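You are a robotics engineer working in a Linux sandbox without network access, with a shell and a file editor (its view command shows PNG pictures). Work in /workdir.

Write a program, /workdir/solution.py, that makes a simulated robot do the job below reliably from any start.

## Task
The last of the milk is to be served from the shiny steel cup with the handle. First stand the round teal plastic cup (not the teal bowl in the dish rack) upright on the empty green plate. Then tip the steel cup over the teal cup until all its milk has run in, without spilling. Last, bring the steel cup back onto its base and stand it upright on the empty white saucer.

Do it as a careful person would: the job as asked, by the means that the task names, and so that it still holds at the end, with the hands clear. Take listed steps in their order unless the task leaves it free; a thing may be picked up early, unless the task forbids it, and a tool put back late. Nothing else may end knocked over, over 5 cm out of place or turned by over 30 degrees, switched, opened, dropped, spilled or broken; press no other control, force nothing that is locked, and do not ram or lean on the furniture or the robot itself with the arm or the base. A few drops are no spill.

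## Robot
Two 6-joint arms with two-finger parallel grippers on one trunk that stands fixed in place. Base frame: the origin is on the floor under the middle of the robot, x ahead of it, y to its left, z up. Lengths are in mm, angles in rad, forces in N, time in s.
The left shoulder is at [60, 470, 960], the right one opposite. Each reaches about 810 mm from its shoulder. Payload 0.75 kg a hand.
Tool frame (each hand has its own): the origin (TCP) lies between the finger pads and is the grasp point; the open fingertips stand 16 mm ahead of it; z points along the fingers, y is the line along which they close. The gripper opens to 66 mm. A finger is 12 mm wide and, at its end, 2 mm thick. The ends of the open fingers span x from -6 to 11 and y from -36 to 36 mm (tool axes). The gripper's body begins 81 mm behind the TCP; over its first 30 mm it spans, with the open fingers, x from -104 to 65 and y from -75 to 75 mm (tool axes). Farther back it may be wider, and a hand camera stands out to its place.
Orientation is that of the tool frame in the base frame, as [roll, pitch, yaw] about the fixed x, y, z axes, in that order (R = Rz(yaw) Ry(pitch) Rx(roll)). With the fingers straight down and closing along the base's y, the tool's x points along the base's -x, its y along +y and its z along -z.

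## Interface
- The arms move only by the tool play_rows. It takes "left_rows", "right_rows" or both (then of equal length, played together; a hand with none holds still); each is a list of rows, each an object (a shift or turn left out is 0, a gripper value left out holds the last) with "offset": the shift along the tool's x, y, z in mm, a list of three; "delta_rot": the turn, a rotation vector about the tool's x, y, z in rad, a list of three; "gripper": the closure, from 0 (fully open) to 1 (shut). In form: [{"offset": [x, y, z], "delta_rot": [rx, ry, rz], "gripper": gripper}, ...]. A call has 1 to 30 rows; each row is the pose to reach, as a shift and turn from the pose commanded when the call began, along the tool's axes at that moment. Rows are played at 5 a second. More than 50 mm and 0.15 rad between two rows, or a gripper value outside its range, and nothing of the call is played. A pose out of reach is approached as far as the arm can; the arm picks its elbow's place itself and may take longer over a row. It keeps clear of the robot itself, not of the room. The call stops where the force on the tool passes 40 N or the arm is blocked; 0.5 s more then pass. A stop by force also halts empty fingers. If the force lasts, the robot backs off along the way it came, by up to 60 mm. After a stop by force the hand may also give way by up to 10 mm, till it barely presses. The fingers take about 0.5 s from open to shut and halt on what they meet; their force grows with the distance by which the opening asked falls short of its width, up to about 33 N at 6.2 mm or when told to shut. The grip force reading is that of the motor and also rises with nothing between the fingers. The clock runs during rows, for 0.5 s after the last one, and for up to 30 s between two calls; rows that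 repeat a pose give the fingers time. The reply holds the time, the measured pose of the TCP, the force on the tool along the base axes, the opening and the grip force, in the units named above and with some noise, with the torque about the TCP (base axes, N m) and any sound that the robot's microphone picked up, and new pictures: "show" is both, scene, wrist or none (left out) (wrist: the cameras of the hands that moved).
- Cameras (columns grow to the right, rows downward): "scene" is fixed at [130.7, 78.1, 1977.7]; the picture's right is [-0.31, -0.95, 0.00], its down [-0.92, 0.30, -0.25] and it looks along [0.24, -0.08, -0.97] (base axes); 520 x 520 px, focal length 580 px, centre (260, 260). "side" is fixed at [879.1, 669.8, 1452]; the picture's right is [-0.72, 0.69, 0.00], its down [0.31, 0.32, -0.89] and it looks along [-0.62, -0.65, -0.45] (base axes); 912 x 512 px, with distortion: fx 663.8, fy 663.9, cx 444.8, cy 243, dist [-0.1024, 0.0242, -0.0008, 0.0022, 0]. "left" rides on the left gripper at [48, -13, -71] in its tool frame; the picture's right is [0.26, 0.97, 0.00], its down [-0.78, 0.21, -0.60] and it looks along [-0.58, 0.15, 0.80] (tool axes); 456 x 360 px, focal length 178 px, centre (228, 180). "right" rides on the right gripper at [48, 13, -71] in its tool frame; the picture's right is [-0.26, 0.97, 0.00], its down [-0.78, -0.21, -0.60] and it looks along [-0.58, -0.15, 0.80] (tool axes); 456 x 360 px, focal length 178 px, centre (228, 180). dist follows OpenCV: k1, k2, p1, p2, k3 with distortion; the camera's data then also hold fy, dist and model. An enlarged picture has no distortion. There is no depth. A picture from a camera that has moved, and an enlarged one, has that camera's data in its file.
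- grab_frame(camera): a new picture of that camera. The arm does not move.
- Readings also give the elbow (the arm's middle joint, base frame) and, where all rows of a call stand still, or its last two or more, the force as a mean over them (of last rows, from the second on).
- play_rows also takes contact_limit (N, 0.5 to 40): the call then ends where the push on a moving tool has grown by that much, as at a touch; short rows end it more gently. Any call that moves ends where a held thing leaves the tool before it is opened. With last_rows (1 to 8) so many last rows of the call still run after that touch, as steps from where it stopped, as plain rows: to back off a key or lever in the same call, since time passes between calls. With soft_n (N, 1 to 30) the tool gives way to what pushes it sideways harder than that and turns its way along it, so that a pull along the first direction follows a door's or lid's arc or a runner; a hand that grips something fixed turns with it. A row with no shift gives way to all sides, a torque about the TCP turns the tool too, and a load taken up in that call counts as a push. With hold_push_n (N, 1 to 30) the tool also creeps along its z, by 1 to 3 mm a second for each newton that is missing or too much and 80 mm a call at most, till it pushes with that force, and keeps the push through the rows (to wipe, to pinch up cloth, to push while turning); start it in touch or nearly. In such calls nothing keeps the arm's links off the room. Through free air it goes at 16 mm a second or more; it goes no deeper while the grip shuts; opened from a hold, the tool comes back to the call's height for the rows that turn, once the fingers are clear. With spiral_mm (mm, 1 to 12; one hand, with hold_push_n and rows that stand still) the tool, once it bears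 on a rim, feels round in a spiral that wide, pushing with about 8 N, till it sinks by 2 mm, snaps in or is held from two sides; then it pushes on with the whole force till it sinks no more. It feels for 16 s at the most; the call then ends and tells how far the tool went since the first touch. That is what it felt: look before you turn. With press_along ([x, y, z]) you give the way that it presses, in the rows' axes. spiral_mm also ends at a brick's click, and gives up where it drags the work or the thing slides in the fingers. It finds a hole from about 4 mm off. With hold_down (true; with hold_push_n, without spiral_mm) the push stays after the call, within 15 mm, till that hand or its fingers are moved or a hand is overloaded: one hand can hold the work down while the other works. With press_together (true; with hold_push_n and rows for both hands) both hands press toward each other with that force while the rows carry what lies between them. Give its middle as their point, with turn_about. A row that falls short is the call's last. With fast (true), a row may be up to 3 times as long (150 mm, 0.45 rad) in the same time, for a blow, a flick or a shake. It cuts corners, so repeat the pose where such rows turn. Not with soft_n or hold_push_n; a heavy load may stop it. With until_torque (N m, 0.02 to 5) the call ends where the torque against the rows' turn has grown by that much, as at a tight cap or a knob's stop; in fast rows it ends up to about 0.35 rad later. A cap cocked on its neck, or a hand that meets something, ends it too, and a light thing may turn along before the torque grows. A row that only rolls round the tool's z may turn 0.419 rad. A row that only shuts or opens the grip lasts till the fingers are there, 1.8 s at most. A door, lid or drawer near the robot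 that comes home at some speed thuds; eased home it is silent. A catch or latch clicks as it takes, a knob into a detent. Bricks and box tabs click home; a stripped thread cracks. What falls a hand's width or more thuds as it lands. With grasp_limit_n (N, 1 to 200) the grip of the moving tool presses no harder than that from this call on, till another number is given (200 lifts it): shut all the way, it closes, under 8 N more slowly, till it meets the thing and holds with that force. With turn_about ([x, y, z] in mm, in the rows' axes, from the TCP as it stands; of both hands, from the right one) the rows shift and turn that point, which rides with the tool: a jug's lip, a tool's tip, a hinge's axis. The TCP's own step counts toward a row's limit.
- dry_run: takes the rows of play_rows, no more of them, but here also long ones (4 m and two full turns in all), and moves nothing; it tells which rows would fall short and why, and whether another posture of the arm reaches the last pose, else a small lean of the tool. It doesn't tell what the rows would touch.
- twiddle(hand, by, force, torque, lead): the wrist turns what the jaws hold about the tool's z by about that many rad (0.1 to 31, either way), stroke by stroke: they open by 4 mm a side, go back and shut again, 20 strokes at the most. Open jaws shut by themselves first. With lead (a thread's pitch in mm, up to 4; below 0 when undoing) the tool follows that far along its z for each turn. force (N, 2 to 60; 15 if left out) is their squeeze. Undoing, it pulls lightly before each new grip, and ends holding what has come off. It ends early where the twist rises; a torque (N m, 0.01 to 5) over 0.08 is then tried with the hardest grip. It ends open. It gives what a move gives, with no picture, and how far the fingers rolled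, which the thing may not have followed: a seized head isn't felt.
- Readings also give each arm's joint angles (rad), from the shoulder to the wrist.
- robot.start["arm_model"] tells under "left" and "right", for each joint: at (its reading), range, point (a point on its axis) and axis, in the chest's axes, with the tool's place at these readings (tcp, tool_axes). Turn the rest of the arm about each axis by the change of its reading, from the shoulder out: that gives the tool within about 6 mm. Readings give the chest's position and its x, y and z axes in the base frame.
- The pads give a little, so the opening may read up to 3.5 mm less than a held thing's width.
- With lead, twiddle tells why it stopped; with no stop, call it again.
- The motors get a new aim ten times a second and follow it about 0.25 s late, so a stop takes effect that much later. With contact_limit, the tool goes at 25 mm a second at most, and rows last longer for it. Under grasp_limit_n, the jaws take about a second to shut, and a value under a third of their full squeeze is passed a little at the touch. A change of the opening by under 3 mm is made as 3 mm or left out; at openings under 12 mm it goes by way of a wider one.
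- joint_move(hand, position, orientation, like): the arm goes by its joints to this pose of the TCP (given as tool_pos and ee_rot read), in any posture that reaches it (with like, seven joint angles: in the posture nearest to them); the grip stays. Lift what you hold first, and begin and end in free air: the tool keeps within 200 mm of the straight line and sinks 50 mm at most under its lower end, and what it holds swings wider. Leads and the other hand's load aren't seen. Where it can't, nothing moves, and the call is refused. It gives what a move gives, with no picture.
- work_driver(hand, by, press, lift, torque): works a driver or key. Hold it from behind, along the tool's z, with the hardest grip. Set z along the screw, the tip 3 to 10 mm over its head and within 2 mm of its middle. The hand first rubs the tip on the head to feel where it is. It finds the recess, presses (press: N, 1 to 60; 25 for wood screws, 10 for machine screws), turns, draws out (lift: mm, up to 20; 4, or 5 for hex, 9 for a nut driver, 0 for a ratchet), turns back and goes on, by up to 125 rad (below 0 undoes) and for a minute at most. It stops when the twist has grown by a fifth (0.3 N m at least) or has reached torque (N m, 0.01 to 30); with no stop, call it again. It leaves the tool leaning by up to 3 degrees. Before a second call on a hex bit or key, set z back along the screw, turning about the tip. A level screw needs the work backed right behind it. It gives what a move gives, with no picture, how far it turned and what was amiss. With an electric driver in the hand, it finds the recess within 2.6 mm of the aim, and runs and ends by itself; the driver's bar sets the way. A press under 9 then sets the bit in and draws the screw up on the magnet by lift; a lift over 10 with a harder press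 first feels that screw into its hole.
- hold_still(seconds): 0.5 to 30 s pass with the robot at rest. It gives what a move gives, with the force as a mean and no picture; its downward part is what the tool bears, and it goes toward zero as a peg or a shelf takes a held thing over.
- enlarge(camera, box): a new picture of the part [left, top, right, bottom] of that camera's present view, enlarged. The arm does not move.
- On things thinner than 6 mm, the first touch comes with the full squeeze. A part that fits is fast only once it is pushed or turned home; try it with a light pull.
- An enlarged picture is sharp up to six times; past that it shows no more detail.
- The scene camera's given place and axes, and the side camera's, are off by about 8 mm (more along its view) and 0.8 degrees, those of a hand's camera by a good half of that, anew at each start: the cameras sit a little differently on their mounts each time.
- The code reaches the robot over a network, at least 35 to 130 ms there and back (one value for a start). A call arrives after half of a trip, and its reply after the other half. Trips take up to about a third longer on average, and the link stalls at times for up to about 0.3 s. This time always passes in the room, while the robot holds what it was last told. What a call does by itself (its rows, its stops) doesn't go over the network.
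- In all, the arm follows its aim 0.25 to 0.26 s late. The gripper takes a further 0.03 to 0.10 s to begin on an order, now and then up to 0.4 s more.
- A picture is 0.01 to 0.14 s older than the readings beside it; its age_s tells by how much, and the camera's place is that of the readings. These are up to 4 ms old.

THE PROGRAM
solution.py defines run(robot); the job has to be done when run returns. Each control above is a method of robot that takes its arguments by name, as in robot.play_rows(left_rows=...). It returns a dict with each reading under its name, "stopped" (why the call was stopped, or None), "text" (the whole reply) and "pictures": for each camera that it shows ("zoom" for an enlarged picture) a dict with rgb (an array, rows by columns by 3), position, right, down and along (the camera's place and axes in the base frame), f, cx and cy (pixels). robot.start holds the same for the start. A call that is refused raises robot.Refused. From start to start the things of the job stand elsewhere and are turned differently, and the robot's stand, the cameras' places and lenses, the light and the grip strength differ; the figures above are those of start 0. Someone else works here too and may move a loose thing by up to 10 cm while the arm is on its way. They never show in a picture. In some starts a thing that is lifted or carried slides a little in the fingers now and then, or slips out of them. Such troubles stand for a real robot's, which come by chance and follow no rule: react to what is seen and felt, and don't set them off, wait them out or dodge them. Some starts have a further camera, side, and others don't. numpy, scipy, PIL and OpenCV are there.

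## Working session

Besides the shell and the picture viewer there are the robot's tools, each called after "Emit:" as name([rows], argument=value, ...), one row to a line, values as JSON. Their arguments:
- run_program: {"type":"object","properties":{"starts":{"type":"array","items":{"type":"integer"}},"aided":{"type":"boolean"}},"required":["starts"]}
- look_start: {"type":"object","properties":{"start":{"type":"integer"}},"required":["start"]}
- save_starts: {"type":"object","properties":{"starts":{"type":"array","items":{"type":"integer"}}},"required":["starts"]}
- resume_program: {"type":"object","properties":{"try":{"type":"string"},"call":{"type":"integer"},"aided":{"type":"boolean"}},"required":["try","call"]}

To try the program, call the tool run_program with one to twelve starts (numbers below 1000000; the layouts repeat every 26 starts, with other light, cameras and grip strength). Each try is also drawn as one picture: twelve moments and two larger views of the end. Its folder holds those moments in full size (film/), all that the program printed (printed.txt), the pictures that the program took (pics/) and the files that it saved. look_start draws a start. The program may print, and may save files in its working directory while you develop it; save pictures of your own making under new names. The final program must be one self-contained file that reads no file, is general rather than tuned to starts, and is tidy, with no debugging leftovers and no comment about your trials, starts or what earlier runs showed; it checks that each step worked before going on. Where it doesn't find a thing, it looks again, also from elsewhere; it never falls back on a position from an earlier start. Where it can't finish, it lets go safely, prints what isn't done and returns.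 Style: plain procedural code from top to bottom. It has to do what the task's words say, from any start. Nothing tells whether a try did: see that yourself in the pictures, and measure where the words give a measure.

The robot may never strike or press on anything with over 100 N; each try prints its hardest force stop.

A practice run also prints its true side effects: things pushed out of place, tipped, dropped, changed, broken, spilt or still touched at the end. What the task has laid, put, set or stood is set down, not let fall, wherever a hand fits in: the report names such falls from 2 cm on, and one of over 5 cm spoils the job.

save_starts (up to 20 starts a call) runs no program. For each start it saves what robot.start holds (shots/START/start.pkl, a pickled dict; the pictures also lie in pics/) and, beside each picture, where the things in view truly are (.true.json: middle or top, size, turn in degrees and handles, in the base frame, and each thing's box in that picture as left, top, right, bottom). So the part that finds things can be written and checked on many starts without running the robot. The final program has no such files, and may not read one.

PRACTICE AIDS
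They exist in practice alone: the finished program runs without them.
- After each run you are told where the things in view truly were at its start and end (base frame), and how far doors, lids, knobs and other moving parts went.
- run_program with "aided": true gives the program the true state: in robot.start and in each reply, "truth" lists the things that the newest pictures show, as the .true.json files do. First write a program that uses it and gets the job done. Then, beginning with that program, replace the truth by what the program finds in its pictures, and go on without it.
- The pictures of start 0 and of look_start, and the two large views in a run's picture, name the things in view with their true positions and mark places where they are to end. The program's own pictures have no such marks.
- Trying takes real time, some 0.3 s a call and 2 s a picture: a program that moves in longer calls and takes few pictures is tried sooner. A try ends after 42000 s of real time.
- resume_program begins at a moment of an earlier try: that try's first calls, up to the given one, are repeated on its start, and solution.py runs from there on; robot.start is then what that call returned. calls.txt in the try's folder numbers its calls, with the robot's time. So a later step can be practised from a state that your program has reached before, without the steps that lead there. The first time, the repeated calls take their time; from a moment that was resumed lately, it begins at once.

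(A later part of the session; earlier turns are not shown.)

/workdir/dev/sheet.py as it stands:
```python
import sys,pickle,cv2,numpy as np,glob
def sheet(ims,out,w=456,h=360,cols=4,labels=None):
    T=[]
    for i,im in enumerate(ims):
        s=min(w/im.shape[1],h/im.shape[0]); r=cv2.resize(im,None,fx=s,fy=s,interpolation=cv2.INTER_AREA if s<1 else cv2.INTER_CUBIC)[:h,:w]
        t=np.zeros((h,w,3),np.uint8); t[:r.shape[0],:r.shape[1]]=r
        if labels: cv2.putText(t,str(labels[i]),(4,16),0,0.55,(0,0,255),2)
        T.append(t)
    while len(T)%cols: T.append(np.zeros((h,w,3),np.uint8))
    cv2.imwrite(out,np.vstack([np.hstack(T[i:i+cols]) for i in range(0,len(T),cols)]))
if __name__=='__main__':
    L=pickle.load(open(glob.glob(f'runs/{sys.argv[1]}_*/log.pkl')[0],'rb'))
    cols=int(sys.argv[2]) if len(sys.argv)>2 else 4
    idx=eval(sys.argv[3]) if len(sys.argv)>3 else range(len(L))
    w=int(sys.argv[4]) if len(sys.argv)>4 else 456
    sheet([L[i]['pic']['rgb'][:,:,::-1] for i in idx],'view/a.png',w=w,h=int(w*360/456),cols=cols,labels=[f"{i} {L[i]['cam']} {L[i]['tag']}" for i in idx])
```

```bash
cd /workdir && cat dev/p2.py
```

```text
# ---------------------------------------------------------------- pictures

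def project(picture, points):
    d = points - picture["position"]
    depth = np.maximum(d @ picture["along"], 1.0)
    return np.stack([picture["cx"] + picture["f"] * (d @ picture["right"]) / depth,
                     picture["cy"] + picture["f"] * (d @ picture["down"]) / depth], -1)


def pixels_per_mm(picture, point):
    return picture["f"] / max((point - picture["position"]) @ picture["along"], 1.0)


def moved_camera(picture, T):
    axes = {name: T[:3, :3] @ picture[name] for name in ("right", "down", "along")}
    return dict(picture, position=at(T, np.asarray(picture["position"])), **axes)


def lens(camera):
    """The camera's data as it stands now."""
    return state["lens"][camera] if camera == "scene" else moved_camera(state["lens"][camera], tool_pose(camera))


def middle(kind, T):
    return at(T, SHAPES[kind]["outline"][-1][1] / 2 * UP)


def blot(picture, points):
    hull = cv2.convexHull(np.clip(project(picture, points), -9999, 9999).astype(np.int32))
    cv2.fillConvexPoly(picture["mask"], hull, 0)
    cv2.polylines(picture["mask"], [hull], True, 0, int(picture["f"] / 45) % 30 + 1)


def snap(camera, around, radius=None):
    """A picture, enlarged to that radius round a point if one is given. Its mask is 0 where the robot is in the way."""
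    view = lens(camera)
    if radius is None:
        picture = state["robot"].grab_frame(camera=camera)["pictures"][camera]
    else:
        size = np.array(view["rgb"].shape[1::-1])
        ball = np.vstack([circle(np.cos(a), np.sin(a), n=8) for a in (-1.2, -0.6, 0, 0.6, 1.2)])
        uv = project(view, around + radius * ball)
        low, high = np.clip(uv.min(0), 0, size).astype(int), np.clip(uv.max(0), 0, size).astype(int)
        if np.min(high - low) < 20:
            return None
        picture = state["robot"].enlarge(camera=camera, box=low.tolist() + high.tolist())["pictures"]["zoom"]
    picture = dict(picture, position=view["position"], mask=np.ones(picture["rgb"].shape[:2], np.float32))
    for hand in SIDE:
        if hand == camera:
            for s in (-1, 1):
                blot(picture, at(tool_pose(hand), (FINGER + opening_of(hand) / 2 * Y) * [1, s, 1]))
            continue
        for point, r in zip(*balls(hand, tool_pose(hand), opening_of(hand))):
            if 60 < (point - view["position"]) @ view["along"] < (around - view["position"]) @ view["along"] + 20:
                centre = np.clip(project(picture, point), -9999, 9999).astype(int).tolist()
                size = (r + 18 * (camera == "scene")) * pixels_per_mm(picture, point)
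                cv2.circle(picture["mask"], centre, int(size), 0, -1)
    return picture


def sample(image, uv):
    grid = uv.reshape(-1, uv.shape[-2], 2).astype(np.float32)
    values = cv2.remap(image, grid[..., 0], grid[..., 1], cv2.INTER_LINEAR, borderMode=cv2.BORDER_CONSTANT)
    return values.reshape(uv.shape[:-1] + image.shape[2:])


def visible(picture, uv):
    inside = np.all((uv > 3) & (uv < np.array(picture["mask"].shape[::-1]) - 4), axis=-1)
    return inside & (sample(picture["mask"], uv) > 0.5)


def tint(kind, picture, blur):
    if (kind, blur) not in picture:
        mix = np.log(picture["rgb"].astype(np.float32) + 20) @ np.float32(SHAPES[kind]["paint"])
        picture[kind, blur] = cv2.GaussianBlur(mix, (0, 0), blur)
    return picture[kind, blur]


def slopes(kind, picture, scale):
    """The directions in which the picture's tint rises, as vectors of length 1 where an edge is clear."""
    blur = max(0.7, 2 ** (round(2 * np.log2(0.8 * scale)) / 2))
    if (kind, blur, "slopes") not in picture:
        image = tint(kind, picture, blur)
        g = np.dstack([cv2.Sobel(image, cv2.CV_32F, 1, 0), cv2.Sobel(image, cv2.CV_32F, 0, 1)]) * np.float32(blur / 8)
        g /= np.sqrt((g * g).sum(2, keepdims=True) + np.float32(0.012 ** 2))
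        picture[kind, blur, "slopes"] = g * picture["mask"][..., None]
    return picture[kind, blur, "slopes"]


# ---------------------------------------------------------------- fitting a thing's edges to a picture

def pieces(line_3d, line_2d, n, sign):
    s = np.r_[0, np.cumsum(np.linalg.norm(np.diff(line_2d, axis=0), axis=1))]
    points = np.stack([np.interp(np.linspace(0, s[-1], n + 1), s, line_3d[:, i]) for i in range(3)], 1)
    return np.column_stack([points[:-1], points[1:], np.full(n, sign)])


def body_edges(kind, T, picture):
    """A thing's outline and rings as the camera sees them: rows of start, end (in its own axes) and sign."""
    shape, body = SHAPES[kind], skin(kind)
    uv = project(picture, at(T, body))
    order = cv2.convexHull(uv.astype(np.float32), returnPoints=False).ravel()
    order = np.r_[order, order[0]]
    edges = [pieces(body[order], uv[order], 120, shape["sign"])]
    for radius, height, sign in shape["rings"]:
        steep = unit(at(inv(T), picture["position"]) - height * UP)[2]
        if steep > 0.1:
            ring = circle(radius, height, shape["oval"])[np.r_[0, 71:-1:-1]]
            edges.append(pieces(ring, project(picture, at(T, ring)), min(int(110 * steep), 60), sign))
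    return np.vstack(edges)


def handle_edges(T, picture):
    eye, edges = at(inv(T), picture["position"]), []
    radii, heights = np.array(SHAPES["pot"]["outline"]).T
    for a, b in zip(HANDLE[:-1], HANDLE[1:]):
        side = HANDLE_RADIUS * unit(np.cross(b - a, a - eye))
        n = int(np.linalg.norm(np.cross(b - a, unit(a - eye))) / 3) + 1
        for s in (side, -side):
            points = a + s + np.linspace(0.1, 0.9, n + 1)[:, None] * (b - a)
            ray = points[:-1, None] + np.arange(3, 140, 4)[:, None] * unit(eye - a)
            inside = np.hypot(ray[..., 0], ray[..., 1]) < np.interp(ray[..., 2], heights, radii, left=0, right=0)
            edges.append(np.column_stack([points[:-1], points[1:], np.zeros(n)])[~inside.any(1)])
    return np.vstack(edges)


def all_edges(kind, T, picture, handle):
    edges = body_edges(kind, T, picture)
    return np.vstack([edges, handle_edges(T, picture)]) if kind == "pot" and handle else edges


def laid_out(edges, T, picture):
    """The edges' middles in the room, and their runs and outward normals in the picture."""
    a, b = at(T, edges[:, :3]), at(T, edges[:, 3:6])
    run = project(picture, b) - project(picture, a)
    return (a + b) / 2, run, run[:, ::-1] * [1, -1] / np.maximum(np.linalg.norm(run, axis=1), 1e-6)[:, None]


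def agreement(kind, edges, T, picture, shifts=np.zeros((1, 3))):
    """For each shift of the thing and each edge, how well the picture has an edge there: -1 to 1."""
    points, _, normal = laid_out(edges, T, picture)
    g = sample(slopes(kind, picture, pixels_per_mm(picture, T[:3, 3])), project(picture, shifts[:, None] + points))
    inward = -g[..., 0] * normal[:, 0] - g[..., 1] * normal[:, 1]
    across = g[..., 0] * normal[:, 1] - g[..., 1] * normal[:, 0]
    return np.where(edges[:, 6] == 0, inward ** 2 - across ** 2, edges[:, 6] * inward * np.abs(inward))


def quality(kind, T, picture, handle):
    edges = all_edges(kind, T, picture, handle)
    seen = visible(picture, project(picture, laid_out(edges, T, picture)[0]))
    return agreement(kind, edges, T, picture).sum() / max(seen.sum(), 0.55 * len(edges))


def coloured(kind, T, picture):
    """Whether the picture has the thing's colour just inside its outline."""
    uv = project(picture, at(T, body_edges(kind, T, picture)[:120, :3]))
    uv = uv.mean(0) + SHAPES[kind]["inset"] * (uv - uv.mean(0))
    r, g, b = sample(picture["rgb"], uv)[visible(picture, uv)].T + 10.0
    grey = np.maximum(np.maximum(r, g), b) < 1.4 * np.minimum(np.minimum(r, g), b)
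    right = {"cup": (g > 1.35 * r) & (b > 1.35 * r) & (b > 0.85 * g), "plate": (g > 1.15 * r) & (g > 1.15 * b),
             "saucer": grey & (g > 125), "pot": grey}[kind]
    return np.sum(~right) <= 0.45 * len(right)


def likely(kind, T, picture, shifts, count, handle):
    """The few shifts of a pose that fit the picture best, as (score, pose)."""
    score = agreement(kind, all_edges(kind, T, picture, handle)[::2], T, picture, shifts).mean(1)
    found = []
    for _ in range(count):
        i = np.argmax(score)
        found.append((score[i], shift(shifts[i]) @ T))
        score[np.linalg.norm(shifts - shifts[i], axis=1) < 9] = -1
    return found


def edge_offsets(kind, picture, uv, run, normal, sign, reach):
    """How far along its normal the picture's edge lies from each piece, and how strong it is."""
    s = np.arange(-np.ceil(reach) - 1, np.ceil(reach) + 1.1, 0.5)
    across = uv[:, None] + s[:, None] * normal[:, None]
    profile = sum(sample(tint(kind, picture, 0.7), across + k * run[:, None]) for k in (-0.33, 0, 0.33)) / 3
    usable = visible(picture, across[:, [0, -1]]).all(1)[:, None]
    fall = cv2.blur((profile[:, :-2] - profile[:, 2:]) * usable, (1, 5)) * usable
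    g = np.where(sign[:, None] == 0, np.abs(fall), np.maximum(fall * sign[:, None], 0))
    peak = g[:, 1:-1] * ((g[:, 1:-1] >= g[:, :-2]) & (g[:, 1:-1] > g[:, 2:]))
    i, k = np.arange(len(uv)), np.argmax(peak * np.exp(-(s[2:-2] / reach) ** 2), 1)
    left, centre, right = g[i, k], g[i, k + 1], g[i, k + 2]
    return s[k + 2] + 0.25 * np.clip((right - left) / np.maximum(2 * centre - left - right, 1e-6), -1, 1), peak[i, k]


def refine(kind, start, picture, handle, depth, tilt, spin):
    """Draws a pose onto the picture's edges; depth (mm), tilt and spin (rad) say how far it may be off in these."""
    pivot = middle(kind, start)
    scale, ray = pixels_per_mm(picture, pivot), unit(pivot - picture["position"])
    prior = np.zeros((6, 6))
    prior[:3, :3] = np.eye(3) / 30 ** 2 + np.outer(ray, ray) / depth ** 2
    prior[3:, 3:] = start[:3, :3] @ np.diag(1 / np.array([tilt, tilt, spin]) ** 2) @ start[:3, :3].T
    x, T = np.zeros(6), start
    for reach in np.maximum(scale * np.array([4, 3, 2, 1.5, 1.2, 1.2]), 1.5):
        edges = all_edges(kind, T, picture, handle)
        points, run, normal = laid_out(edges, T, picture)
        uv = project(picture, points)
        offset, strength = edge_offsets(kind, picture, uv, run, normal, edges[:, 6], reach)
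        nudges = [X, Y, UP] + [np.cross(axis, points - pivot - x[:3]) for axis in (X, Y, UP)]
        J = np.column_stack([((project(picture, points + 0.001 * d) - uv) * normal).sum(1) / 0.001 for d in nudges])
        dx = np.zeros(6)
        for _ in range(4):
            misfit = (offset - J @ dx) / (0.35 * reach)
            w = strength / (strength + 0.04) / (1 + misfit ** 2) ** 2 / max(scale, 1) ** 2
            dx = np.linalg.solve(J.T @ (w[:, None] * J) + prior, J.T @ (w * offset) - prior @ x)
        x += dx
        T = shift(x[:3]) @ turn_about(pivot, x[3:]) @ start
    return T


def with_handle(T, picture):
    """The pot's pose turned about its axis till the handle fits, or None if no handle stands out."""
    angles, score = np.radians(np.arange(0, 360, 3.0)), []
    for angle in angles:
        turned = T @ turn(angle * UP)
        edges = handle_edges(turned, picture)
        score.append(agreement("pot", edges, turned, picture).sum() / np.sqrt(len(edges) + 20) if len(edges) else 0)
    best = np.argmax(score)
    rival = np.max(np.array(score)[np.cos(angles - angles[best]) < np.cos(0.5)])
    return T @ turn(angles[best] * UP) if score[best] > max(1.3, 1.2 * rival) else None


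def shifts_round(point, picture, reach):
    """A grid of shifts, as fine across the view and along it as the picture can tell apart."""
    view = point - picture["position"]
    grid = np.arange(-reach, reach + 0.1, max(1.6, reach / 25, 1.1 / pixels_per_mm(picture, point)))
    deep = min(reach + 2, 30)
    n = min(round(deep / (0.025 * np.linalg.norm(view))), 5)
    depths = np.arange(-n, n + 1) * deep / max(n, 1)
    return np.stack(np.meshgrid(grid, grid, depths), -1).reshape(-1, 3) @ frame(point, view, picture["down"])[:3, :3].T


def best_near(kind, guess, picture, reach, handle, tilt, spin):
    """Tries shaken starts within reach of a guess, then close round the best so far. Straying counts against a pose."""
    ray, spread = unit(middle(kind, guess) - picture["position"]), np.array([tilt, tilt, spin])
    best, chosen = -np.inf, guess
    for k, shake in enumerate(SHAKES):
        centre, span, count = (guess, reach, 3) if k < 3 else (chosen, min(reach, 5), 1)
        pivot = middle(kind, centre)
        centre = turn_about(pivot, centre[:3, :3] @ (shake * spread / 2)) @ centre
        for _, T in likely(kind, centre, picture, shifts_round(pivot, picture, span), count, handle):
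            for _ in range(2):
                T = refine(kind, T, picture, handle, min(reach, 15), 0.7 * tilt, min(0.6 * spin, 0.2))
                stray = np.r_[rotation(inv(guess) @ T) / spread, (middle(kind, T) - middle(kind, guess)) @ ray / reach]
                score = quality(kind, T, picture, handle) - 0.015 * stray @ stray
                if score > best:
                    best, chosen = score, T
        if k == 2 and best < 0.15:
            break
    return chosen


def fit(kind, guess, picture, reach, turned, tilt):
    """The best pose within reach of a guess and its quality. turned: the guess's turn about its axis can be trusted."""
    T = best_near(kind, guess, picture, reach, turned, tilt, 2.0 if kind == "cup" and not turned else tilt / 2)
    if kind == "pot" and not turned and quality(kind, T, picture, False) > 0.25:
        handled = with_handle(T, picture)
        if handled is None:
            return 0.0, T
        T = best_near(kind, handled, picture, 5, True, 0.03, 0.12)
    return quality(kind, T, picture, True) * (1 if coloured(kind, T, picture) else 0.7), T


def portrait(camera, kind, T, margin, behind):
    """An enlarged picture of a thing. behind: None, or the kind and pose of another thing that hides part of it."""
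    picture = snap(camera, middle(kind, T), SHAPES[kind]["size"] + margin)
    if picture is not None and behind is not None:
        blot(picture, at(behind[1], skin(behind[0], 24)))
    return picture


def sight(camera, kind, guess, reach, turned=False, tilt=0.06, behind=None, strict=1.0):
    """The pose of a thing near a guess as this camera sees it, or None. After a miss, a hand's camera asks less."""
    if camera != "scene":
        strict = min(strict, max(1 - 0.06 * state["missed"].count(kind), 0.8))
    picture = portrait(camera, kind, guess, reach, behind)
    score, T = (0, None) if picture is None else fit(kind, guess, picture, reach, turned, tilt)
    return T if score > SHAPES[kind]["sure"] * strict else None


def still_there(camera, kind, T, behind):
    picture = portrait(camera, kind, T, 6, behind)
    return picture is not None and fit(kind, T, picture, 4, True, 0.02)[0] > 0.5 * SHAPES[kind]["sure"]


def search(camera, kind, low, high):
    """Looks for an upright thing anywhere between two corners on the counter; its pose or None."""
    picture = snap(camera, np.r_[(low + high) / 2, COUNTER])
    tile, heights = (160, [0]) if camera == "scene" else (70, [-22, 0, 22])
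    found = []
    for x in np.arange(low[0] + tile / 2, high[0] + tile / 2, tile):
        for y in np.arange(low[1] + tile / 2, high[1] + tile / 2, tile):
            T = upright([x, y, COUNTER])
            scale = pixels_per_mm(picture, T[:3, 3])
            if scale < 2 and visible(picture, project(picture, at(T, circle(0.6 * tile, 30, n=8)))).any():
                grid = np.arange(-tile / 2, tile / 2, max(2.0, 1.1 / scale))
                shifts = np.stack(np.meshgrid(grid, grid, heights), -1).reshape(-1, 3)
                found += likely(kind, T, picture, shifts, 3, False)
    tried = []
    for score, T in sorted(found, key=lambda f: -f[0])[:25]:
        if len(tried) < 4 and score > 0.12 and coloured(kind, T, picture) and all(apart(T, t) > 30 for t in tried):
            tried.append(T)
            T = sight(camera, kind, T, 20, tilt=0.03 if camera == "scene" else 0.06)
            if T is not None:
                return T
    return None


def search_round(hand, kind, spot, reach):
    return search(hand, kind, np.maximum(spot - reach, WORK_AREA[0]), np.minimum(spot + reach, WORK_AREA[1]))


def calibrate(hand):
    """Finds where the hand's camera truly sits, from its fingertips, seen against two different backgrounds."""
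    box = [114, 90, 342, 270]
    travel(hand, shift([380, SIDE[hand] * 350, 1110]) @ pointing(-0.4 * SIDE[hand], 1.45))
    first = state["robot"].enlarge(camera=hand, box=box)["pictures"]["zoom"]
    park(hand)
    view = moved_camera(state["robot"].enlarge(camera=hand, box=box)["pictures"]["zoom"], inv(tool_pose(hand)))
    bright = cv2.GaussianBlur(np.maximum(first["rgb"], view["rgb"]).max(2).astype(np.float32), (0, 0), 0.7)
    rows, columns = np.indices(bright.shape)
    A, b, half = np.zeros((3, 3)), np.zeros(3), opening_of(hand) / 2
    for s in (-1, 1):
        tip, beyond = project(view, np.array([[11, s * (half + 1), 16], [12, s * (half + 0.5), 16]]))
        near = np.hypot(columns - tip[0], rows - tip[1]) < 0.22 * view["f"]
        dark, light = np.percentile(bright[near], [4, 70])
        blob = ((bright < dark + 0.35 * (light - dark)) & near).astype(np.uint8)
        blob = cv2.morphologyEx(blob, cv2.MORPH_OPEN, np.ones((3, 3)))
        count, labels, stats, _ = cv2.connectedComponentsWithStats(blob)
        if count < 2:
            return
        finger = np.argwhere(labels == 1 + np.argmax(stats[1:, 4]))[:, ::-1]
        out = finger @ unit(beyond - tip)
        u, v = (finger[out > out.max() - 1].mean(0) - [view["cx"], view["cy"]]) / view["f"]
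        ray = unit(view["along"] + u * view["right"] + v * view["down"])
        across = np.eye(3) - np.outer(ray, ray)
        A, b = A + across, b + across @ [7.7, s * (half + 0.45), 16.2]
    position = np.linalg.solve(A, b)
    if np.linalg.norm(position - view["position"]) < 15:
        state["lens"][hand]["position"] = position


# ---------------------------------------------------------------- knowing where things are

def note(kind, T):
    """Remembers a thing as standing upright where it was seen, on the counter or in a dish."""
    dishes = [dish for dish in ("plate", "saucer") if kind in ("cup", "pot") and dish in world]
    height = COUNTER + WELL * any(apart(T, world[dish]) < 60 for dish in dishes)
    world[kind] = upright([T[0, 3], T[1, 3], height], yaw(T))


def looking(hand, heading, pitch, point, distance):
    """The tool pose from which its camera sees a point at that distance, between the fingers."""
    ray = distance * unit(np.array([-0.21, 0.13 * SIDE[hand], 0.97]))
    return shift(point) @ pointing(heading, pitch) @ shift(-ray - state["lens"][hand]["position"])


def overlook(hands, point, distance):
    """Brings the camera of one of these hands steeply over a point, and tells which."""
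    options = []
    for hand in hands:
        for pitch in np.arange(0.5, 1.25, 0.1):
            tool = looking(hand, bearing(point - SHOULDER[hand]), pitch, point, distance)
            far = np.linalg.norm(point - SHOULDER[hand]) / 500
            options.append((cost(hand, [tool], opening=66.0) - 2 * pitch + far, (hand, tool)))
    choice = cheapest(options)[1]
    if choice is None:
        raise Trouble("no hand's camera can be brought over the place")
    travel(*choice)
    return choice[0]


def align_scene(kind, T):
    """Shifts the scene camera till it sees a thing about where a hand's camera does, and returns that shift."""
    state["aligned"] = True
    hand = overlook(SIDE, middle(kind, T), 260)
    seen = sight(hand, kind, upright(np.r_[T[:2, 3], COUNTER], yaw(T)), 45)
    park(hand)
    if seen is None or apart(seen, T) > 45 or not still_there("scene", kind, T, None):
        return np.eye(4)
    correction = shift((seen[:3, 3] - T[:3, 3]) * [0.75, 0.75, 0])
    state["lens"]["scene"] = moved_camera(lens("scene"), correction)
    return correction


def find(kind):
    """Looks for a thing where it last was, then all over the scene picture, then with the hands' cameras."""
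    doubted = state["missed"].count(kind) % 3 == 2 and kind not in state["stood"]
    strict = 1.0 if kind == "pot" and not state["poured"] else 0.9
    T = sight("scene", kind, world[kind], 25, tilt=0.03, strict=strict) if kind in world and not doubted else None
    if T is None and not doubted:
        T = search("scene", kind, *WORK_AREA)
    if T is not None:
        ray = middle(kind, T) - lens("scene")["position"]
        T = shift(ray * (COUNTER + WELL / 2 - T[2, 3]) / ray[2]) @ T
        if not state["aligned"]:
            T = align_scene(kind, T) @ T
    spots = [world[kind][:2, 3]] if kind in world else []
    for spot in spots + [(600, 100), (600, -200), (380, 220), (380, -220), (700, 150), (700, -300)]:
        if T is None:
            hand = overlook(SIDE, np.r_[spot, COUNTER + 30], 310)
            T = search_round(hand, kind, np.array(spot), 210)
            park(hand)
    if T is None:
        state["missed"].append(kind)
        state["searches"] += 1
        raise Trouble(f"the {NAMES[kind]} is not to be seen standing on the counter")
    note(kind, T)


def stands_on(kind, dish):
    """Whether a thing is in its dish. Two cameras may differ a little, so one that saw both at once counts too."""
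    leeway = LEEWAY[kind] + 12 * (kind in state["stood"])
    return kind in world and dish in world and apart(world[kind], world[dish]) < leeway


def milk_in_cup():
    """Whether the teal cup is white inside, as far as the scene camera sees into it."""
    picture = portrait("scene", "cup", world["cup"], 10, None)
    uv = project(picture, at(world["cup"], np.vstack([circle(r, 20) for r in (6, 12, 18)])))
    red, green, _ = sample(picture["rgb"], uv)[visible(picture, uv)].T
    return np.sum(red > 0.75 * green) >= len(red) / 3
```

```bash
cd /workdir && cat dev/wrap.py; cat dev/x/head.py; ls dev/x; ls; ls runs 2>/dev/null | tail -20
```

```text
# ======================= dev wrapper =======================
import builtins, pickle, sys, time, traceback
_OUT = open('out.txt', 'w', buffering=1); _LOG = []; _T = {'truth': None, 'clock': 0, 'calls': 0, 'pics': 0}
_TN = {'cup': 'plastic cup', 'plate': 'bread plate', 'saucer': 'saucer', 'pot': 'milk pot'}
np.set_printoptions(precision=1, suppress=True, linewidth=200)
def _p(*a): builtins.print(f"[{_T['clock']:6.1f} c{_T['calls']}]", *a, file=_OUT)
def print(*a): _p('PRINT', *a); builtins.print(*a)
def _true(kind):
    for t in _T['truth'] or []:
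        if t['name'] == _TN[kind]: return t
def _ts(kind):
    t = _true(kind)
    if not t: return ''
    c = np.array(t['centre']); a = np.radians(t['yaw'] + (180 if kind == 'pot' else 0))
    if kind == 'pot' and t['tilt'] < 20: c = c - 18 * compass(a)
    return f"true {c[:2]} foot {t['foot_top_z'][0]} yaw {(np.degrees(a) + 180) % 360 - 180:.0f} tilt {t['tilt']}"
def _ps(T): return 'None' if T is None else f"{T[:3, 3]} yaw {np.degrees(yaw(T)):.0f} lean {np.degrees(lean(T))[:2]}"
class _Robot:
    def __init__(s, r): s.r = r; s.start = r.start; s.Refused = r.Refused
    def __getattr__(s, name):
        def call(**k):
            _T['calls'] += 1
            r = getattr(s.r, name)(**k)
            _T['clock'] = r.get('clock', _T['clock'])
            if r.get('truth') is not None and r.get('pictures'):
                tr = r['truth']; _T['truth'] = tr['things'] if isinstance(tr, dict) else tr
            if name in ('play_rows', 'hold_still'):
                h = 'left' if 'left_rows' in k else 'right'
                extra = [l for l in r['text'].split('\n') if any(w in l.lower() for w in ('sound', 'heard', 'short', 'stopp', 'slip', 'left the'))]
                if r['stopped'] or extra: _p('   !!', r['stopped'], extra)
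                if state['held'] and r[state['held']['hand'] + '_grasp_force'] < (9 if state['held']['kind'] == 'cup' else 27): _p('   ~~ weak grip', r[state['held']['hand'] + '_grasp_force'], r[state['held']['hand'] + '_opening'])
                if name == 'play_rows' and k[h + '_rows'][0].get('gripper') == 1: _p('   shut', r[h + '_opening'])
                if _VERBOSE and name == 'play_rows':
                    _p('    ', h, len(k[h + '_rows']), np.array(r[h + '_tool_pos']), 'F', np.array(r[h + '_ft_force']), 'o', r[h + '_opening'], 'q', np.degrees(np.array(r[h + '_joint angles']))[[0, 1, 3, 4, 5, 6]])
            return r
        return call
_fit = fit
def fit(kind, guess, picture, *a):
    t = time.process_time(); score, T = _fit(kind, guess, picture, *a)
    stack = [f.name for f in traceback.extract_stack()[-7:-1] if not f.name.startswith('_') and f.name not in ('sight', 'call', 'run')]
    pic = {k: v for k, v in picture.items() if isinstance(k, str)}; pic['mask'] = pic['mask'].astype(np.uint8)
    _LOG.append(dict(pic=pic, cam=_T['cam'], kind=kind, guess=guess, args=a, T=T, score=score, tag=stack[-1], truth=_T['truth'], clock=_T['clock'], read={k: v for k, v in state['reading'].items() if k not in ('pictures', 'text', 'arm_model', 'truth')}))
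    _p(f"  #{len(_LOG) - 1} {stack[-1]} {_T['cam']} {kind} {score:.2f} {_ps(T)} moved {T[:3, 3] - guess[:3, 3]} {_ts(kind)}")
    return score, T
_snap = snap
def snap(camera, *a):
    _T['cam'] = camera; _T['pics'] += 1
    return _snap(camera, *a)
def _trace(name, show=lambda *a: '', after=lambda r, *a: None):
    f = globals()[name]
    def _g(*a, **k):
        try: _p(name, show(*a))
        except Exception as e: _p(name, 'LOGERR', repr(e))
        r = f(*a, **k)
        try: s = after(r, *a)
        except Exception as e: s = 'LOGERR ' + repr(e)
        if s: _p('  ->', s)
        return r
    globals()[name] = _g
def _peek(tag):
    if not _PEEK: return
    cam = 'side' if 'side' in _T['cams'] else 'scene'
    p = _T['cams'][cam]; p = dict(p, f=p.get('f', p.get('fx')))
    c = held_pose()[:3, 3] + 30 * held_pose()[:3, 2] if state['held'] else tool_pose(_T['hand'])[:3, 3]
    uv = project(p, c); r = 130 * pixels_per_mm(p, c); H, W = p['rgb'].shape[:2]
    box = [int(np.clip(uv[0] - r, 0, W - 30)), int(np.clip(uv[1] - r, 0, H - 30)), int(np.clip(uv[0] + r, 30, W)), int(np.clip(uv[1] + r, 30, H))]
    pic = state['robot'].enlarge(camera=cam, box=box)['pictures']['zoom']
    _LOG.append(dict(pic=pic, cam=cam, kind=None, tag=tag, truth=_T['truth'], clock=_T['clock']))
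    _p(f"  #{len(_LOG) - 1} peek {tag}", _ts(state['held']['kind']) if state['held'] else '', '| held', _ps(held_pose()) if state['held'] else '')
def _own(h):
    if not _PEEK: return
    pic = state['robot'].enlarge(camera=h, box=[114, 70, 342, 250])['pictures']['zoom']
    _LOG.append(dict(pic=pic, cam=h, kind=None, tag='own %.1f' % opening_of(h), truth=_T['truth'], clock=_T['clock']))
_trace('calibrate', lambda h: h, lambda r, h: str(state['lens'][h]['position']))
_trace('take', lambda h, g: (_T.update(hand=h), f"{h} {g['kind']} side={g.get('side')} q={np.degrees(inverse(h, world[g['kind']] @ g['grasp']))}")[1],
       lambda r, h, g: (_peek('taken'), _own(h), f"opening {opening_of(h)} level {state['held']['level']:.1f} grasp off {(inv(g['grasp']) @ state['held']['grasp'])[:3, 3]}")[2])
_trace('carry', _ps, lambda r, g: (_peek('carried'), f"{_ps(held_pose())} opening {opening_of(state['held']['hand'])}")[1])
_trace('slide', _ps, lambda r, g: (_peek('slid'), f"{_ps(held_pose())} opening {opening_of(state['held']['hand'])}")[1])
_trace('put_down', _ps, lambda r, s: _peek('put'))
_trace('let_go', lambda: (_peek('letgo'), _ps(held_pose()))[1])
_trace('guide', lambda *a: '', lambda r, *a: f"place {r} held {_ps(held_pose())}")
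_trace('post_watch', lambda *a: '', lambda r, *a: (lambda h: f"{h} {tool_pose(h)[:3, 3]} q={np.degrees(inverse(h, tool_pose(h)))}")(OTHER[state['held']['hand']]))
_trace('tip', lambda c, h, a, b, n: f'to {b}')
for _n in ('pour', 'clear_hands', 'overlook'): _trace(_n)
_trace('stand_on', lambda d: d)
def _dump():
    for e in _LOG:
        p = e['pic'] = dict(e['pic'])
        p['rgb'] = cv2.imencode('.jpg', p['rgb'], [cv2.IMWRITE_JPEG_QUALITY, 96, cv2.IMWRITE_JPEG_SAMPLING_FACTOR, cv2.IMWRITE_JPEG_SAMPLING_FACTOR_444])[1]
        if 'mask' in p: p['mask'] = cv2.imencode('.png', p['mask'].astype(np.uint8))[1]
    pickle.dump(_LOG, open('log.pkl', 'wb'))
_run = run
def run(robot):
    _T['cams'] = robot.start['pictures']
    try: _run(_Robot(robot))
    except Exception: _p(traceback.format_exc()); builtins.print('CRASH', traceback.format_exc()[-400:])
    finally:
        _p('end; pictures', _T['pics']); _dump()

# ======================= experiment =======================
import pickle
np.set_printoptions(precision=1, suppress=True, linewidth=200)
_L = []
_O = open('out.txt', 'w', buffering=1)
def P(*a): print(*a, file=_O)
def begin(robot):
    state.update(robot=robot, reading=robot.start, held=None, retreat=None, watch=None, poured=False, turns=0)
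    state.update(missed=[], failed=[], stood=set(), fresh=None, aligned=False, searches=0, strength=STRENGTH)
    state["drift"] = {hand: np.zeros(6) for hand in SIDE}
    state["reading"] = robot.hold_still(seconds=0.5)
    return min(SIDE, key=opening_of)
def tr(r):
    t = r.get('truth') or []
    t = t['things'] if isinstance(t, dict) else t
    for x in t:
        if x['name'] == 'milk pot': return x
def rep(hand, tag, box=(114, 70, 342, 250)):
    r = state['robot'].enlarge(camera=hand, box=list(box)); t = tr(r); s = state['reading']
    _L.append(dict(pic=r['pictures']['zoom'], tag=tag, truth=t, tool=tool_pose(hand)))
    P(tag, f"t {s['clock']:.1f}", tool_pose(hand)[:3, 3], 'o', opening_of(hand), 'g', s[hand + '_grasp_force'], 'F', np.array(s[hand + '_ft_force']),
      None if t is None else (t['centre'], t['foot_top_z'], t['yaw'], t['tilt']))
def dump(): pickle.dump(_L, open('x.pkl', 'wb'))
def fast(hand, tag, box=(114, 70, 342, 250)):
    r = state['robot'].enlarge(camera=hand, box=list(box)); t = tr(r)
    if hand + '_opening' in r: state['reading'] = r
    _L.append(dict(pic=r['pictures']['zoom'], tag=tag, truth=t, tool=tool_pose(hand)))
    P(tag, 't', r.get('clock'), 'z', round(tool_pose(hand)[2, 3], 1), 'o', r.get(hand + '_opening'), 'g', r.get(hand + '_grasp_force'),
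      None if t is None else (t['centre'], t['foot_top_z'], t['yaw'], t['tilt']))
def boot(robot):
    begin(robot); world.clear()
    pics = {c: robot.grab_frame(camera=c)['pictures'][c] for c in ('left', 'right', 'scene')}
    state["lens"] = {hand: moved_camera(pics[hand], inv(tool_pose(hand))) for hand in SIDE}
    state["lens"]["scene"] = pics["scene"]
    for hand in SIDE: calibrate(hand)
    state['aligned'] = True
    for kind in ("plate", "saucer", "cup", "pot"): find(kind)
def bar_grip(side, swing, pitch, zb, height=52.3):
    fingers = np.cos(pitch) * compass(side * (swing - np.pi / 2)) - np.sin(pitch) * UP
    grasp = frame(np.array([72.4, 0, height]), fingers, np.cross(HANDLE[1] - HANDLE[2], fingers))
    return {"kind": "pot", "grasp": grasp @ shift([-1.8, 0, -zb]), "way": (41 - zb) * fingers, "opening": 20.0, "side": side, "cost": 4 * (swing + 0.1) ** 2}
def top_grip(side, swing, pitch, zb, flip, x=54.0):
    fingers = np.cos(pitch) * compass(side * (swing - np.pi / 2)) - np.sin(pitch) * UP
    along = unit(HANDLE[1] - HANDLE[0]); p = HANDLE[0] + along * (x - 31) / along[0]
    grasp = frame(p, fingers, flip * np.cross(along, fingers))
    return {"kind": "pot", "grasp": grasp @ shift([-1.8, 0, -zb]), "way": (41 - zb) * fingers, "opening": 22.0, "side": side, "cost": 4 * (swing + 0.1) ** 2}
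def side_pic(tag):
    cam = 'side'
    try:
        if 'side' not in state: state['side'] = state['robot'].grab_frame(camera='side')['pictures']['side']
    except Exception: return
    p = state['side']; p = dict(p, f=p.get('f', p.get('fx')))
    c = held_pose()[:3, 3] + 40 * UP + 30 * held_pose()[:3, 0]; uv = project(p, c); r = 95 * pixels_per_mm(p, c)
    box = [int(uv[0] - r), int(uv[1] - r), int(uv[0] + r), int(uv[1] + r)]
    pic = state['robot'].enlarge(camera='side', box=box)['pictures']['zoom']; w = pic['rgb'].shape[1]
    pic['rgb'] = pic['rgb'][:, w // 2 - 320: w // 2 + 320]
    _L.append(dict(pic=pic, tag='side ' + tag, truth={'tilt': 0}))
ON_PADS = 0
def take2(hand, grip, final):
    """looks as for grip, goes in as for final"""
    kind, origin = 'pot', world['pot']
    overlook([hand], middle(kind, origin), 250)
    seen = closer_look(hand, kind, origin, 45, False)
    seen = upright(seen[:3, 3], yaw(seen))
    look, ready, _ = approach(grip, np.eye(4))
    travel(hand, seen @ look)
    seen = home_in(hand, kind, seen, look, 32, (11, 11, 14))
    open_to(hand, final["opening"])
    line(hand, seen @ ready, 10)
    seen = home_in(hand, kind, seen, ready, 12, (2.5, 2.5, 3.5, 5))
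    tool = seen @ final["grasp"]; back = -seen[:3, :3] @ final["way"]
    line(hand, shift(back) @ tool, 5, 0.06); settle(hand, shift(back) @ tool, 2)
    line(hand, shift(0.4 * back) @ tool, 6); line(hand, tool, 4); settle(hand, tool, 2)
    rep(hand, 'in')
    open_to(hand, 0, grasp_limit_n=200)
    tool = tool_pose(hand); thing = turn_about(tool[:3, 3], -lean(seen)) @ seen
    state["held"] = dict(final, hand=hand, grasp=inv(thing) @ tool, level=thing[2, 3] - origin[2, 3], width=opening_of(hand), aloft=False, sag=0)
def watch(h, n, dt=0.5):
    for k in range(n):
        state['reading'] = state['robot'].hold_still(seconds=dt); rep(h, f'  w{k}')
def hook(side, swing, pitch, zb, x=52.0, out=1):
    g = max((top_grip(side, swing, pitch, zb, f, x) for f in (1, -1)), key=lambda g: out * g['grasp'][0, 0])
    return dict(g, opening=26.0)
def bar_of(t):
    a = np.radians(t['yaw'] + 180); return np.array(t['centre']) + 54 * compass(a)
def full(h, tag, seen=None):
    r = state['robot'].grab_frame(camera=h); t = tr(r)
    _L.append(dict(pic=r['pictures'][h], tag=tag, truth=t, tool=tool_pose(h), opening=opening_of(h), seen=seen)); return t
def come_in(pitch, swing=0.0, x=50.0):
    price, h, grip = ways_to_take(handle_grips())[0]; side = grip['side']
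    kind, origin = 'pot', world['pot']
    g = hook(side, swing, pitch, 3, x)
    P(h, side, np.degrees(inverse(h, origin @ g['grasp'])), clearance(h, origin @ g['grasp'], ('pot', 'handle')))
    overlook([h], middle(kind, origin), 250); full(h, 'over')
    seen = closer_look(h, kind, origin, 45, False)
    seen = upright(seen[:3, 3], yaw(seen))
    look, ready, _ = approach(g, np.eye(4))
    _L.append(dict(seen=seen, lens=dict(state['lens'][h], rgb=None), tag='meta', pic=dict(rgb=np.zeros((36, 45, 3), np.uint8)), grip=g, hand=h))
    travel(h, seen @ look)
    seen = home_in(h, kind, seen, look, 32, (11, 11, 14)); keep(h, 'look', seen)
    open_to(h, 26)
    line(h, seen @ ready, 10)
    seen = home_in(h, kind, seen, ready, 12, (2.5, 2.5, 3.5, 5)); keep(h, 'ready', seen)
    return h, side, seen, g
def keep(h, tag, seen):
    pic = portrait(h, 'pot', seen, 12, None)
    _L.append(dict(pic={k: v for k, v in pic.items() if isinstance(k, str)}, tag=tag, tool=tool_pose(h), opening=opening_of(h), seen=seen))
def depth_of(h, seen, x=50.0): return at(inv(tool_pose(h)) @ seen, np.array([x, 0, 75.2]))
def hold(h, g, seen):
    tool = tool_pose(h); thing = turn_about(tool[:3, 3], -lean(seen)) @ seen
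    state["held"] = dict(g, hand=h, grasp=inv(thing) @ tool, level=thing[2, 3] - world['pot'][2, 3], width=opening_of(h), aloft=False, sag=0)
BOX = (60, 40, 396, 305)
def gauge(h, want):
    for _ in range(4):
        open_to(h, 0, grasp_limit_n=10); o = opening_of(h); open_to(h, 20)
        P('   gauge', o)
        if 2 < o < 8.0: break
        line(h, tool_pose(h) @ shift(9 * UP), 3)
    depth = 3 - (7.3 - o) / 0.18
    tool = tool_pose(h) @ shift((depth - want) * UP); line(h, tool, 3); settle(h, tool, 1.2)
    open_to(h, 0, grasp_limit_n=200)
flow.py
head.py
ov.py
v.py
x1.py
x10.py
x11.py
x12.py
x13.py
x2.py
x3.py
x4.py
x5.py
x6.py
x7.py
x8.py
x9.py
dev
pics
runs
shots
solution.py
start0
view
033_start66
034_start44
035_start44
036_start44
037_start44
038_start44
039_start44
040_start44
041_start41
042_start41
043_start41
044_start41
045_start41
046_start41
047_start2
047_start41
047_start44
047_start62
047_start63
047_start66
```

```bash
cd /workdir && cat dev/why.sh; grep -v '^\[.*\]   #' runs/047_start66/out.txt | cut -c1-190 | sed -n 1,110p
```

```text
#!/bin/bash
# why.sh RUN [lines before] [lines after]
cut -c1-${4:-175} runs/$1/out.txt | grep -v "guide $\|overlook $\|still_there" | sed 's/; the commanded.*//; s/  */ /g' | grep -B${2:-8} -A${3:-0} "PRINT Try"
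[   0.0 c0] calibrate right
[   4.1 c4]   -> [ 52.4  11.7 -73. ]
[   4.1 c4] calibrate left
[   8.4 c8]   -> [ 52.6 -10.1 -75.8]
[   8.4 c8] clear_hands 
[   8.4 c10] overlook 
[  19.3 c20] take right cup side=0 q=[ 43.1  35.3  61.1  -7.4  66.5 -13.3]
[  19.3 c20] overlook 
[  41.8 c31]    shut 4.0
[  41.8 c33]   -> opening 4.0 level 7.1 grasp off [1.2 1.4 3.7]
[  41.8 c33] stand_on plate
[  41.8 c33] carry [352.5  -4.8 959.1] yaw 78 lean [0. 0.]
[  48.3 c36]   -> [354.2  -3.8 958.9] yaw 78 lean [-0.3 -0.8] opening 3.2
[  48.3 c36] post_watch 
[  53.3 c37]   -> left [ 402.5  141.5 1069.6] q=[-25.2  20.3  73.7 -49.4  90.3  94.8]
[  53.3 c37] guide 
[  53.3 c39]   -> place [351.  -14.8 909.5] held [350.1  -7.2 957.2] yaw 78 lean [-4.   4.1]
[  57.3 c41] guide 
[  57.3 c43]   -> place [349.1 -16.7 902.6] held [350.  -10.1 934.6] yaw 79 lean [6.2 1.5]
[  59.5 c44] guide 
[  59.5 c46]   -> place [346.9 -17.8 902.7] held [349.7 -15.2 930.1] yaw 79 lean [ 0.6 -1. ]
[  59.5 c46] put_down [346.9 -17.8 912.7] yaw 78 lean [0. 0.]
[  65.5 c53] let_go [346. -13. 915.] yaw 79 lean [ 1.1 -0.4]
[  71.7 c58] clear_hands 
[  81.9 c64] take left pot side=1 q=[-37.1  25.3  98.9 155.2  16.5 -78.2]
[  81.9 c64] overlook 
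[ 109.2 c79]    shut 5.0
[ 109.2 c81]   -> opening 5.0 level 3.9 grasp off [1.1 0.3 0.8]
[ 109.2 c81] pour 
[ 109.2 c81] carry [ 362.7   16.8 1002.9] yaw 69 lean [0. 0.]
[ 118.0 c85]   -> [ 362.    15.9 1006. ] yaw 70 lean [-0.  -0.7] opening 4.7
[ 118.0 c85] post_watch 
[ 122.2 c86]   -> right [ 408.1 -154.9 1110.9] q=[ 23.5  19.9  66.2  49.2  96.3 -89.3]
[ 122.2 c86] guide 
[ 122.2 c88]   -> place [362.8 -18.3 912.9] held [ 360.8   17.2 1006. ] yaw 74 lean [1.9 3.3]
[ 122.2 c88] tip to (42, 24)
[ 127.9 c89] guide 
[ 127.9 c91]   -> place [363.4 -18.1 906.6] held [ 400.2   47.5 1017.5] yaw 64 lean [ 38.3 -20.6]
[ 130.9 c93] tip to (56, 12)
[ 133.6 c94] guide 
[ 133.6 c96]   -> place [363.5 -20.2 907.6] held [404.7  50.3 999.8] yaw 59 lean [ 46.4 -28.8]
[ 135.4 c97] tip to (66, 8)
[ 137.4 c98] guide 
[ 137.4 c100]   -> place [366.3 -19.9 907.3] held [ 414.    47.  1002.5] yaw 59 lean [ 54.7 -37.6]
[ 139.1 c101] tip to (86, 7)
[ 142.3 c102] guide 
[ 142.3 c104]   -> place [367.1 -17.9 910. ] held [ 420.1   42.2 1008.2] yaw 47 lean [ 65.9 -57.9]
[ 142.3 c104] tip to (102, 8)
[ 145.8 c105] guide 
[ 145.8 c107]   -> place [369.7 -16.2 909.9] held [ 416.7   31.3 1014.2] yaw 47 lean [ 71.1 -70. ]
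[ 145.8 c107] tip to (121, 18)
[ 149.8 c108] guide 
[ 149.8 c110]   -> place [367.7 -15.9 910.1] held [ 406.    19.5 1045.9] yaw 43 lean [ 82.1 -87. ]
[ 156.0 c112] tip to (np.float64(120.99156022323486), 30)
[ 157.4 c113] tip to (0, 50)
[ 164.8 c115] PRINT Trying again, because the steel cup has slid in the fingers
[ 164.8 c115] clear_hands 
[ 165.8 c116]    shut 2.9
[ 169.7 c117] carry [540.6  71.8 965.9] yaw 90 lean [0. 0.]
[ 177.9 c121]   -> [538.9  70.2 965.4] yaw 90 lean [-0.1 -0. ] opening 2.9
[ 177.9 c121] put_down [540.6  71.8 903.9] yaw 90 lean [0. 0.]
[ 196.1 c144] let_go [543.8  71.1 903.3] yaw 90 lean [-1.2 -0.8]
[ 207.8 c158] overlook 
[ 223.8 c165] overlook 
[ 234.7 c172] overlook 
[ 245.6 c179] overlook 
[ 255.8 c186] overlook 
[ 265.1 c193] overlook 
[ 276.2 c200] overlook 
[ 287.4 c207] PRINT Trying again, because the steel cup is not to be seen standing on the counter
[ 287.4 c207] clear_hands 
[ 287.4 c216] overlook 
[ 303.0 c223] overlook 
[ 313.7 c230] overlook 
[ 324.5 c237] overlook 
[ 335.0 c244] overlook 
[ 344.3 c251] overlook 
[ 355.7 c258] overlook 
[ 366.4 c265] PRINT Trying again, because the steel cup is not to be seen standing on the counter
[ 366.4 c265] clear_hands 
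[ 366.4 c268] overlook 
[ 379.6 c275] overlook 
[ 390.0 c282] overlook 
[ 401.0 c289] overlook 
[ 411.1 c296] overlook 
[ 421.0 c303] overlook 
[ 433.1 c310] overlook 
[ 444.2 c317] PRINT Trying again, because the steel cup is not to be seen standing on the counter
[ 444.2 c317] clear_hands 
[ 444.2 c326] overlook 
[ 460.6 c333] overlook 
[ 471.3 c340] overlook 
[ 482.2 c347] overlook 
[ 492.4 c354] overlook 
[ 501.7 c361] overlook 
[ 512.9 c368] overlook 
[ 522.4 c372] take right pot side=0 q=[  3.6  30.4  66.  -25.8  65.9  28.7]
[ 522.4 c372] overlook 
[ 526.9 c375] PRINT Trying again, because the steel cup is not where it was
[ 526.9 c375] clear_hands 
[ 532.7 c385] overlook 
[ 547.1 c392] overlook 
[ 557.5 c399] overlook 
[ 568.0 c406] overlook 
[ 577.4 c413] overlook 
[ 586.1 c420] overlook 
[ 597.3 c427] overlook 
[ 607.1 c432] take right pot side=0 q=[-1.9 29.4 67.7  4.5 52.7 21. ]
[ 607.1 c432] overlook 
[ 611.7 c435] PRINT Trying again, because the steel cup is not where it was
```

```bash
cd /workdir && sed -n '108,152p' runs/047_start66/calls.txt | cut -c1-220; cat dev/x/x13.py; cat dev/x/v.py
```

```text
108 149.8 s play_rows
109 149.9 s enlarge
110 150.4 s enlarge
111 151.4 s play_rows
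112 156.0 s hold_still
113 157.4 s play_rows
114 163.0 s play_rows
115 164.8 s play_rows
116 165.8 s play_rows
117 169.7 s play_rows
118 172.0 s play_rows
119 177.1 s play_rows
120 177.9 s play_rows
121 177.9 s enlarge
122 179.2 s play_rows
123 180.0 s play_rows
124 180.8 s play_rows
125 181.6 s play_rows
126 182.4 s play_rows
127 183.2 s play_rows
128 184.0 s play_rows
129 184.8 s play_rows
130 185.6 s play_rows
131 186.4 s play_rows
132 187.2 s play_rows
133 188.1 s play_rows
134 188.9 s play_rows
135 189.7 s play_rows
136 190.5 s play_rows
137 191.3 s play_rows
138 192.1 s play_rows
139 192.9 s play_rows
140 193.7 s play_rows
141 194.5 s play_rows
142 195.3 s play_rows
143 196.1 s play_rows
144 196.2 s enlarge
145 198.2 s play_rows
146 201.2 s play_rows
147 202.4 s play_rows
148 202.5 s enlarge
149 207.8 s play_rows
150 207.9 s enlarge
151 208.4 s enlarge
152 208.8 s enlarge
def run(robot):
    boot(robot)
    try:
      for pitch, want in ((0.33, -9), (0.33, -15), (0.2, -10)):
        h, side, seen, g = come_in(pitch, -0.08, 54)
        for zb in (20, 10, 0):
            tool = seen @ hook(side, -0.08, pitch, zb, 54)['grasp']; line(h, tool, 4, 0.04)
        settle(h, tool, 1.5); rep(h, 'in', BOX); gauge(h, want); P('=====', pitch, want, depth_of(h, seen, 54))
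        rep(h, 'shut', BOX); hold(h, g, seen); spot = held_pose(); tool = tool_pose(h)
        line(h, raised(tool, 45), 4); settle(h, raised(tool, 45), 2); rep(h, ' up', BOX); side_pic('up')
        for f in (8, 1):
            open_to(h, 0, grasp_limit_n=f); rep(h, f'  f{f}', BOX); state['reading'] = robot.hold_still(seconds=1); rep(h, f'  f{f}+', BOX)
            open_to(h, 0, grasp_limit_n=200); rep(h, ' again', BOX)
        side_pic('again')
        line(h, raised(tool, 14), 4); rep(h, 'low', BOX); open_to(h, 14); line(h, tool, 4); rep(h, 'down', BOX)
        note('pot', held_pose()); let_go(); rep(h, 'off'); clear_hands(); find('pot')
    except Trouble as e:
        P(e)
    dump()
import sys,pickle
from sheet import sheet
L=pickle.load(open(f'runs/{sys.argv[1]}/x.pkl','rb'))
idx=eval(sys.argv[2]) if len(sys.argv)>2 else range(len(L))
idx=[i for i in idx if i<len(L)]
cols=int(sys.argv[3]) if len(sys.argv)>3 else 5; w=int(sys.argv[4]) if len(sys.argv)>4 else 320
sheet([L[i]['pic']['rgb'][:,:,::-1] for i in idx],'view/a.png',w=w,h=int(w*360/456),cols=cols,labels=[f"{i} {L[i]['tag']}" for i in idx])
```

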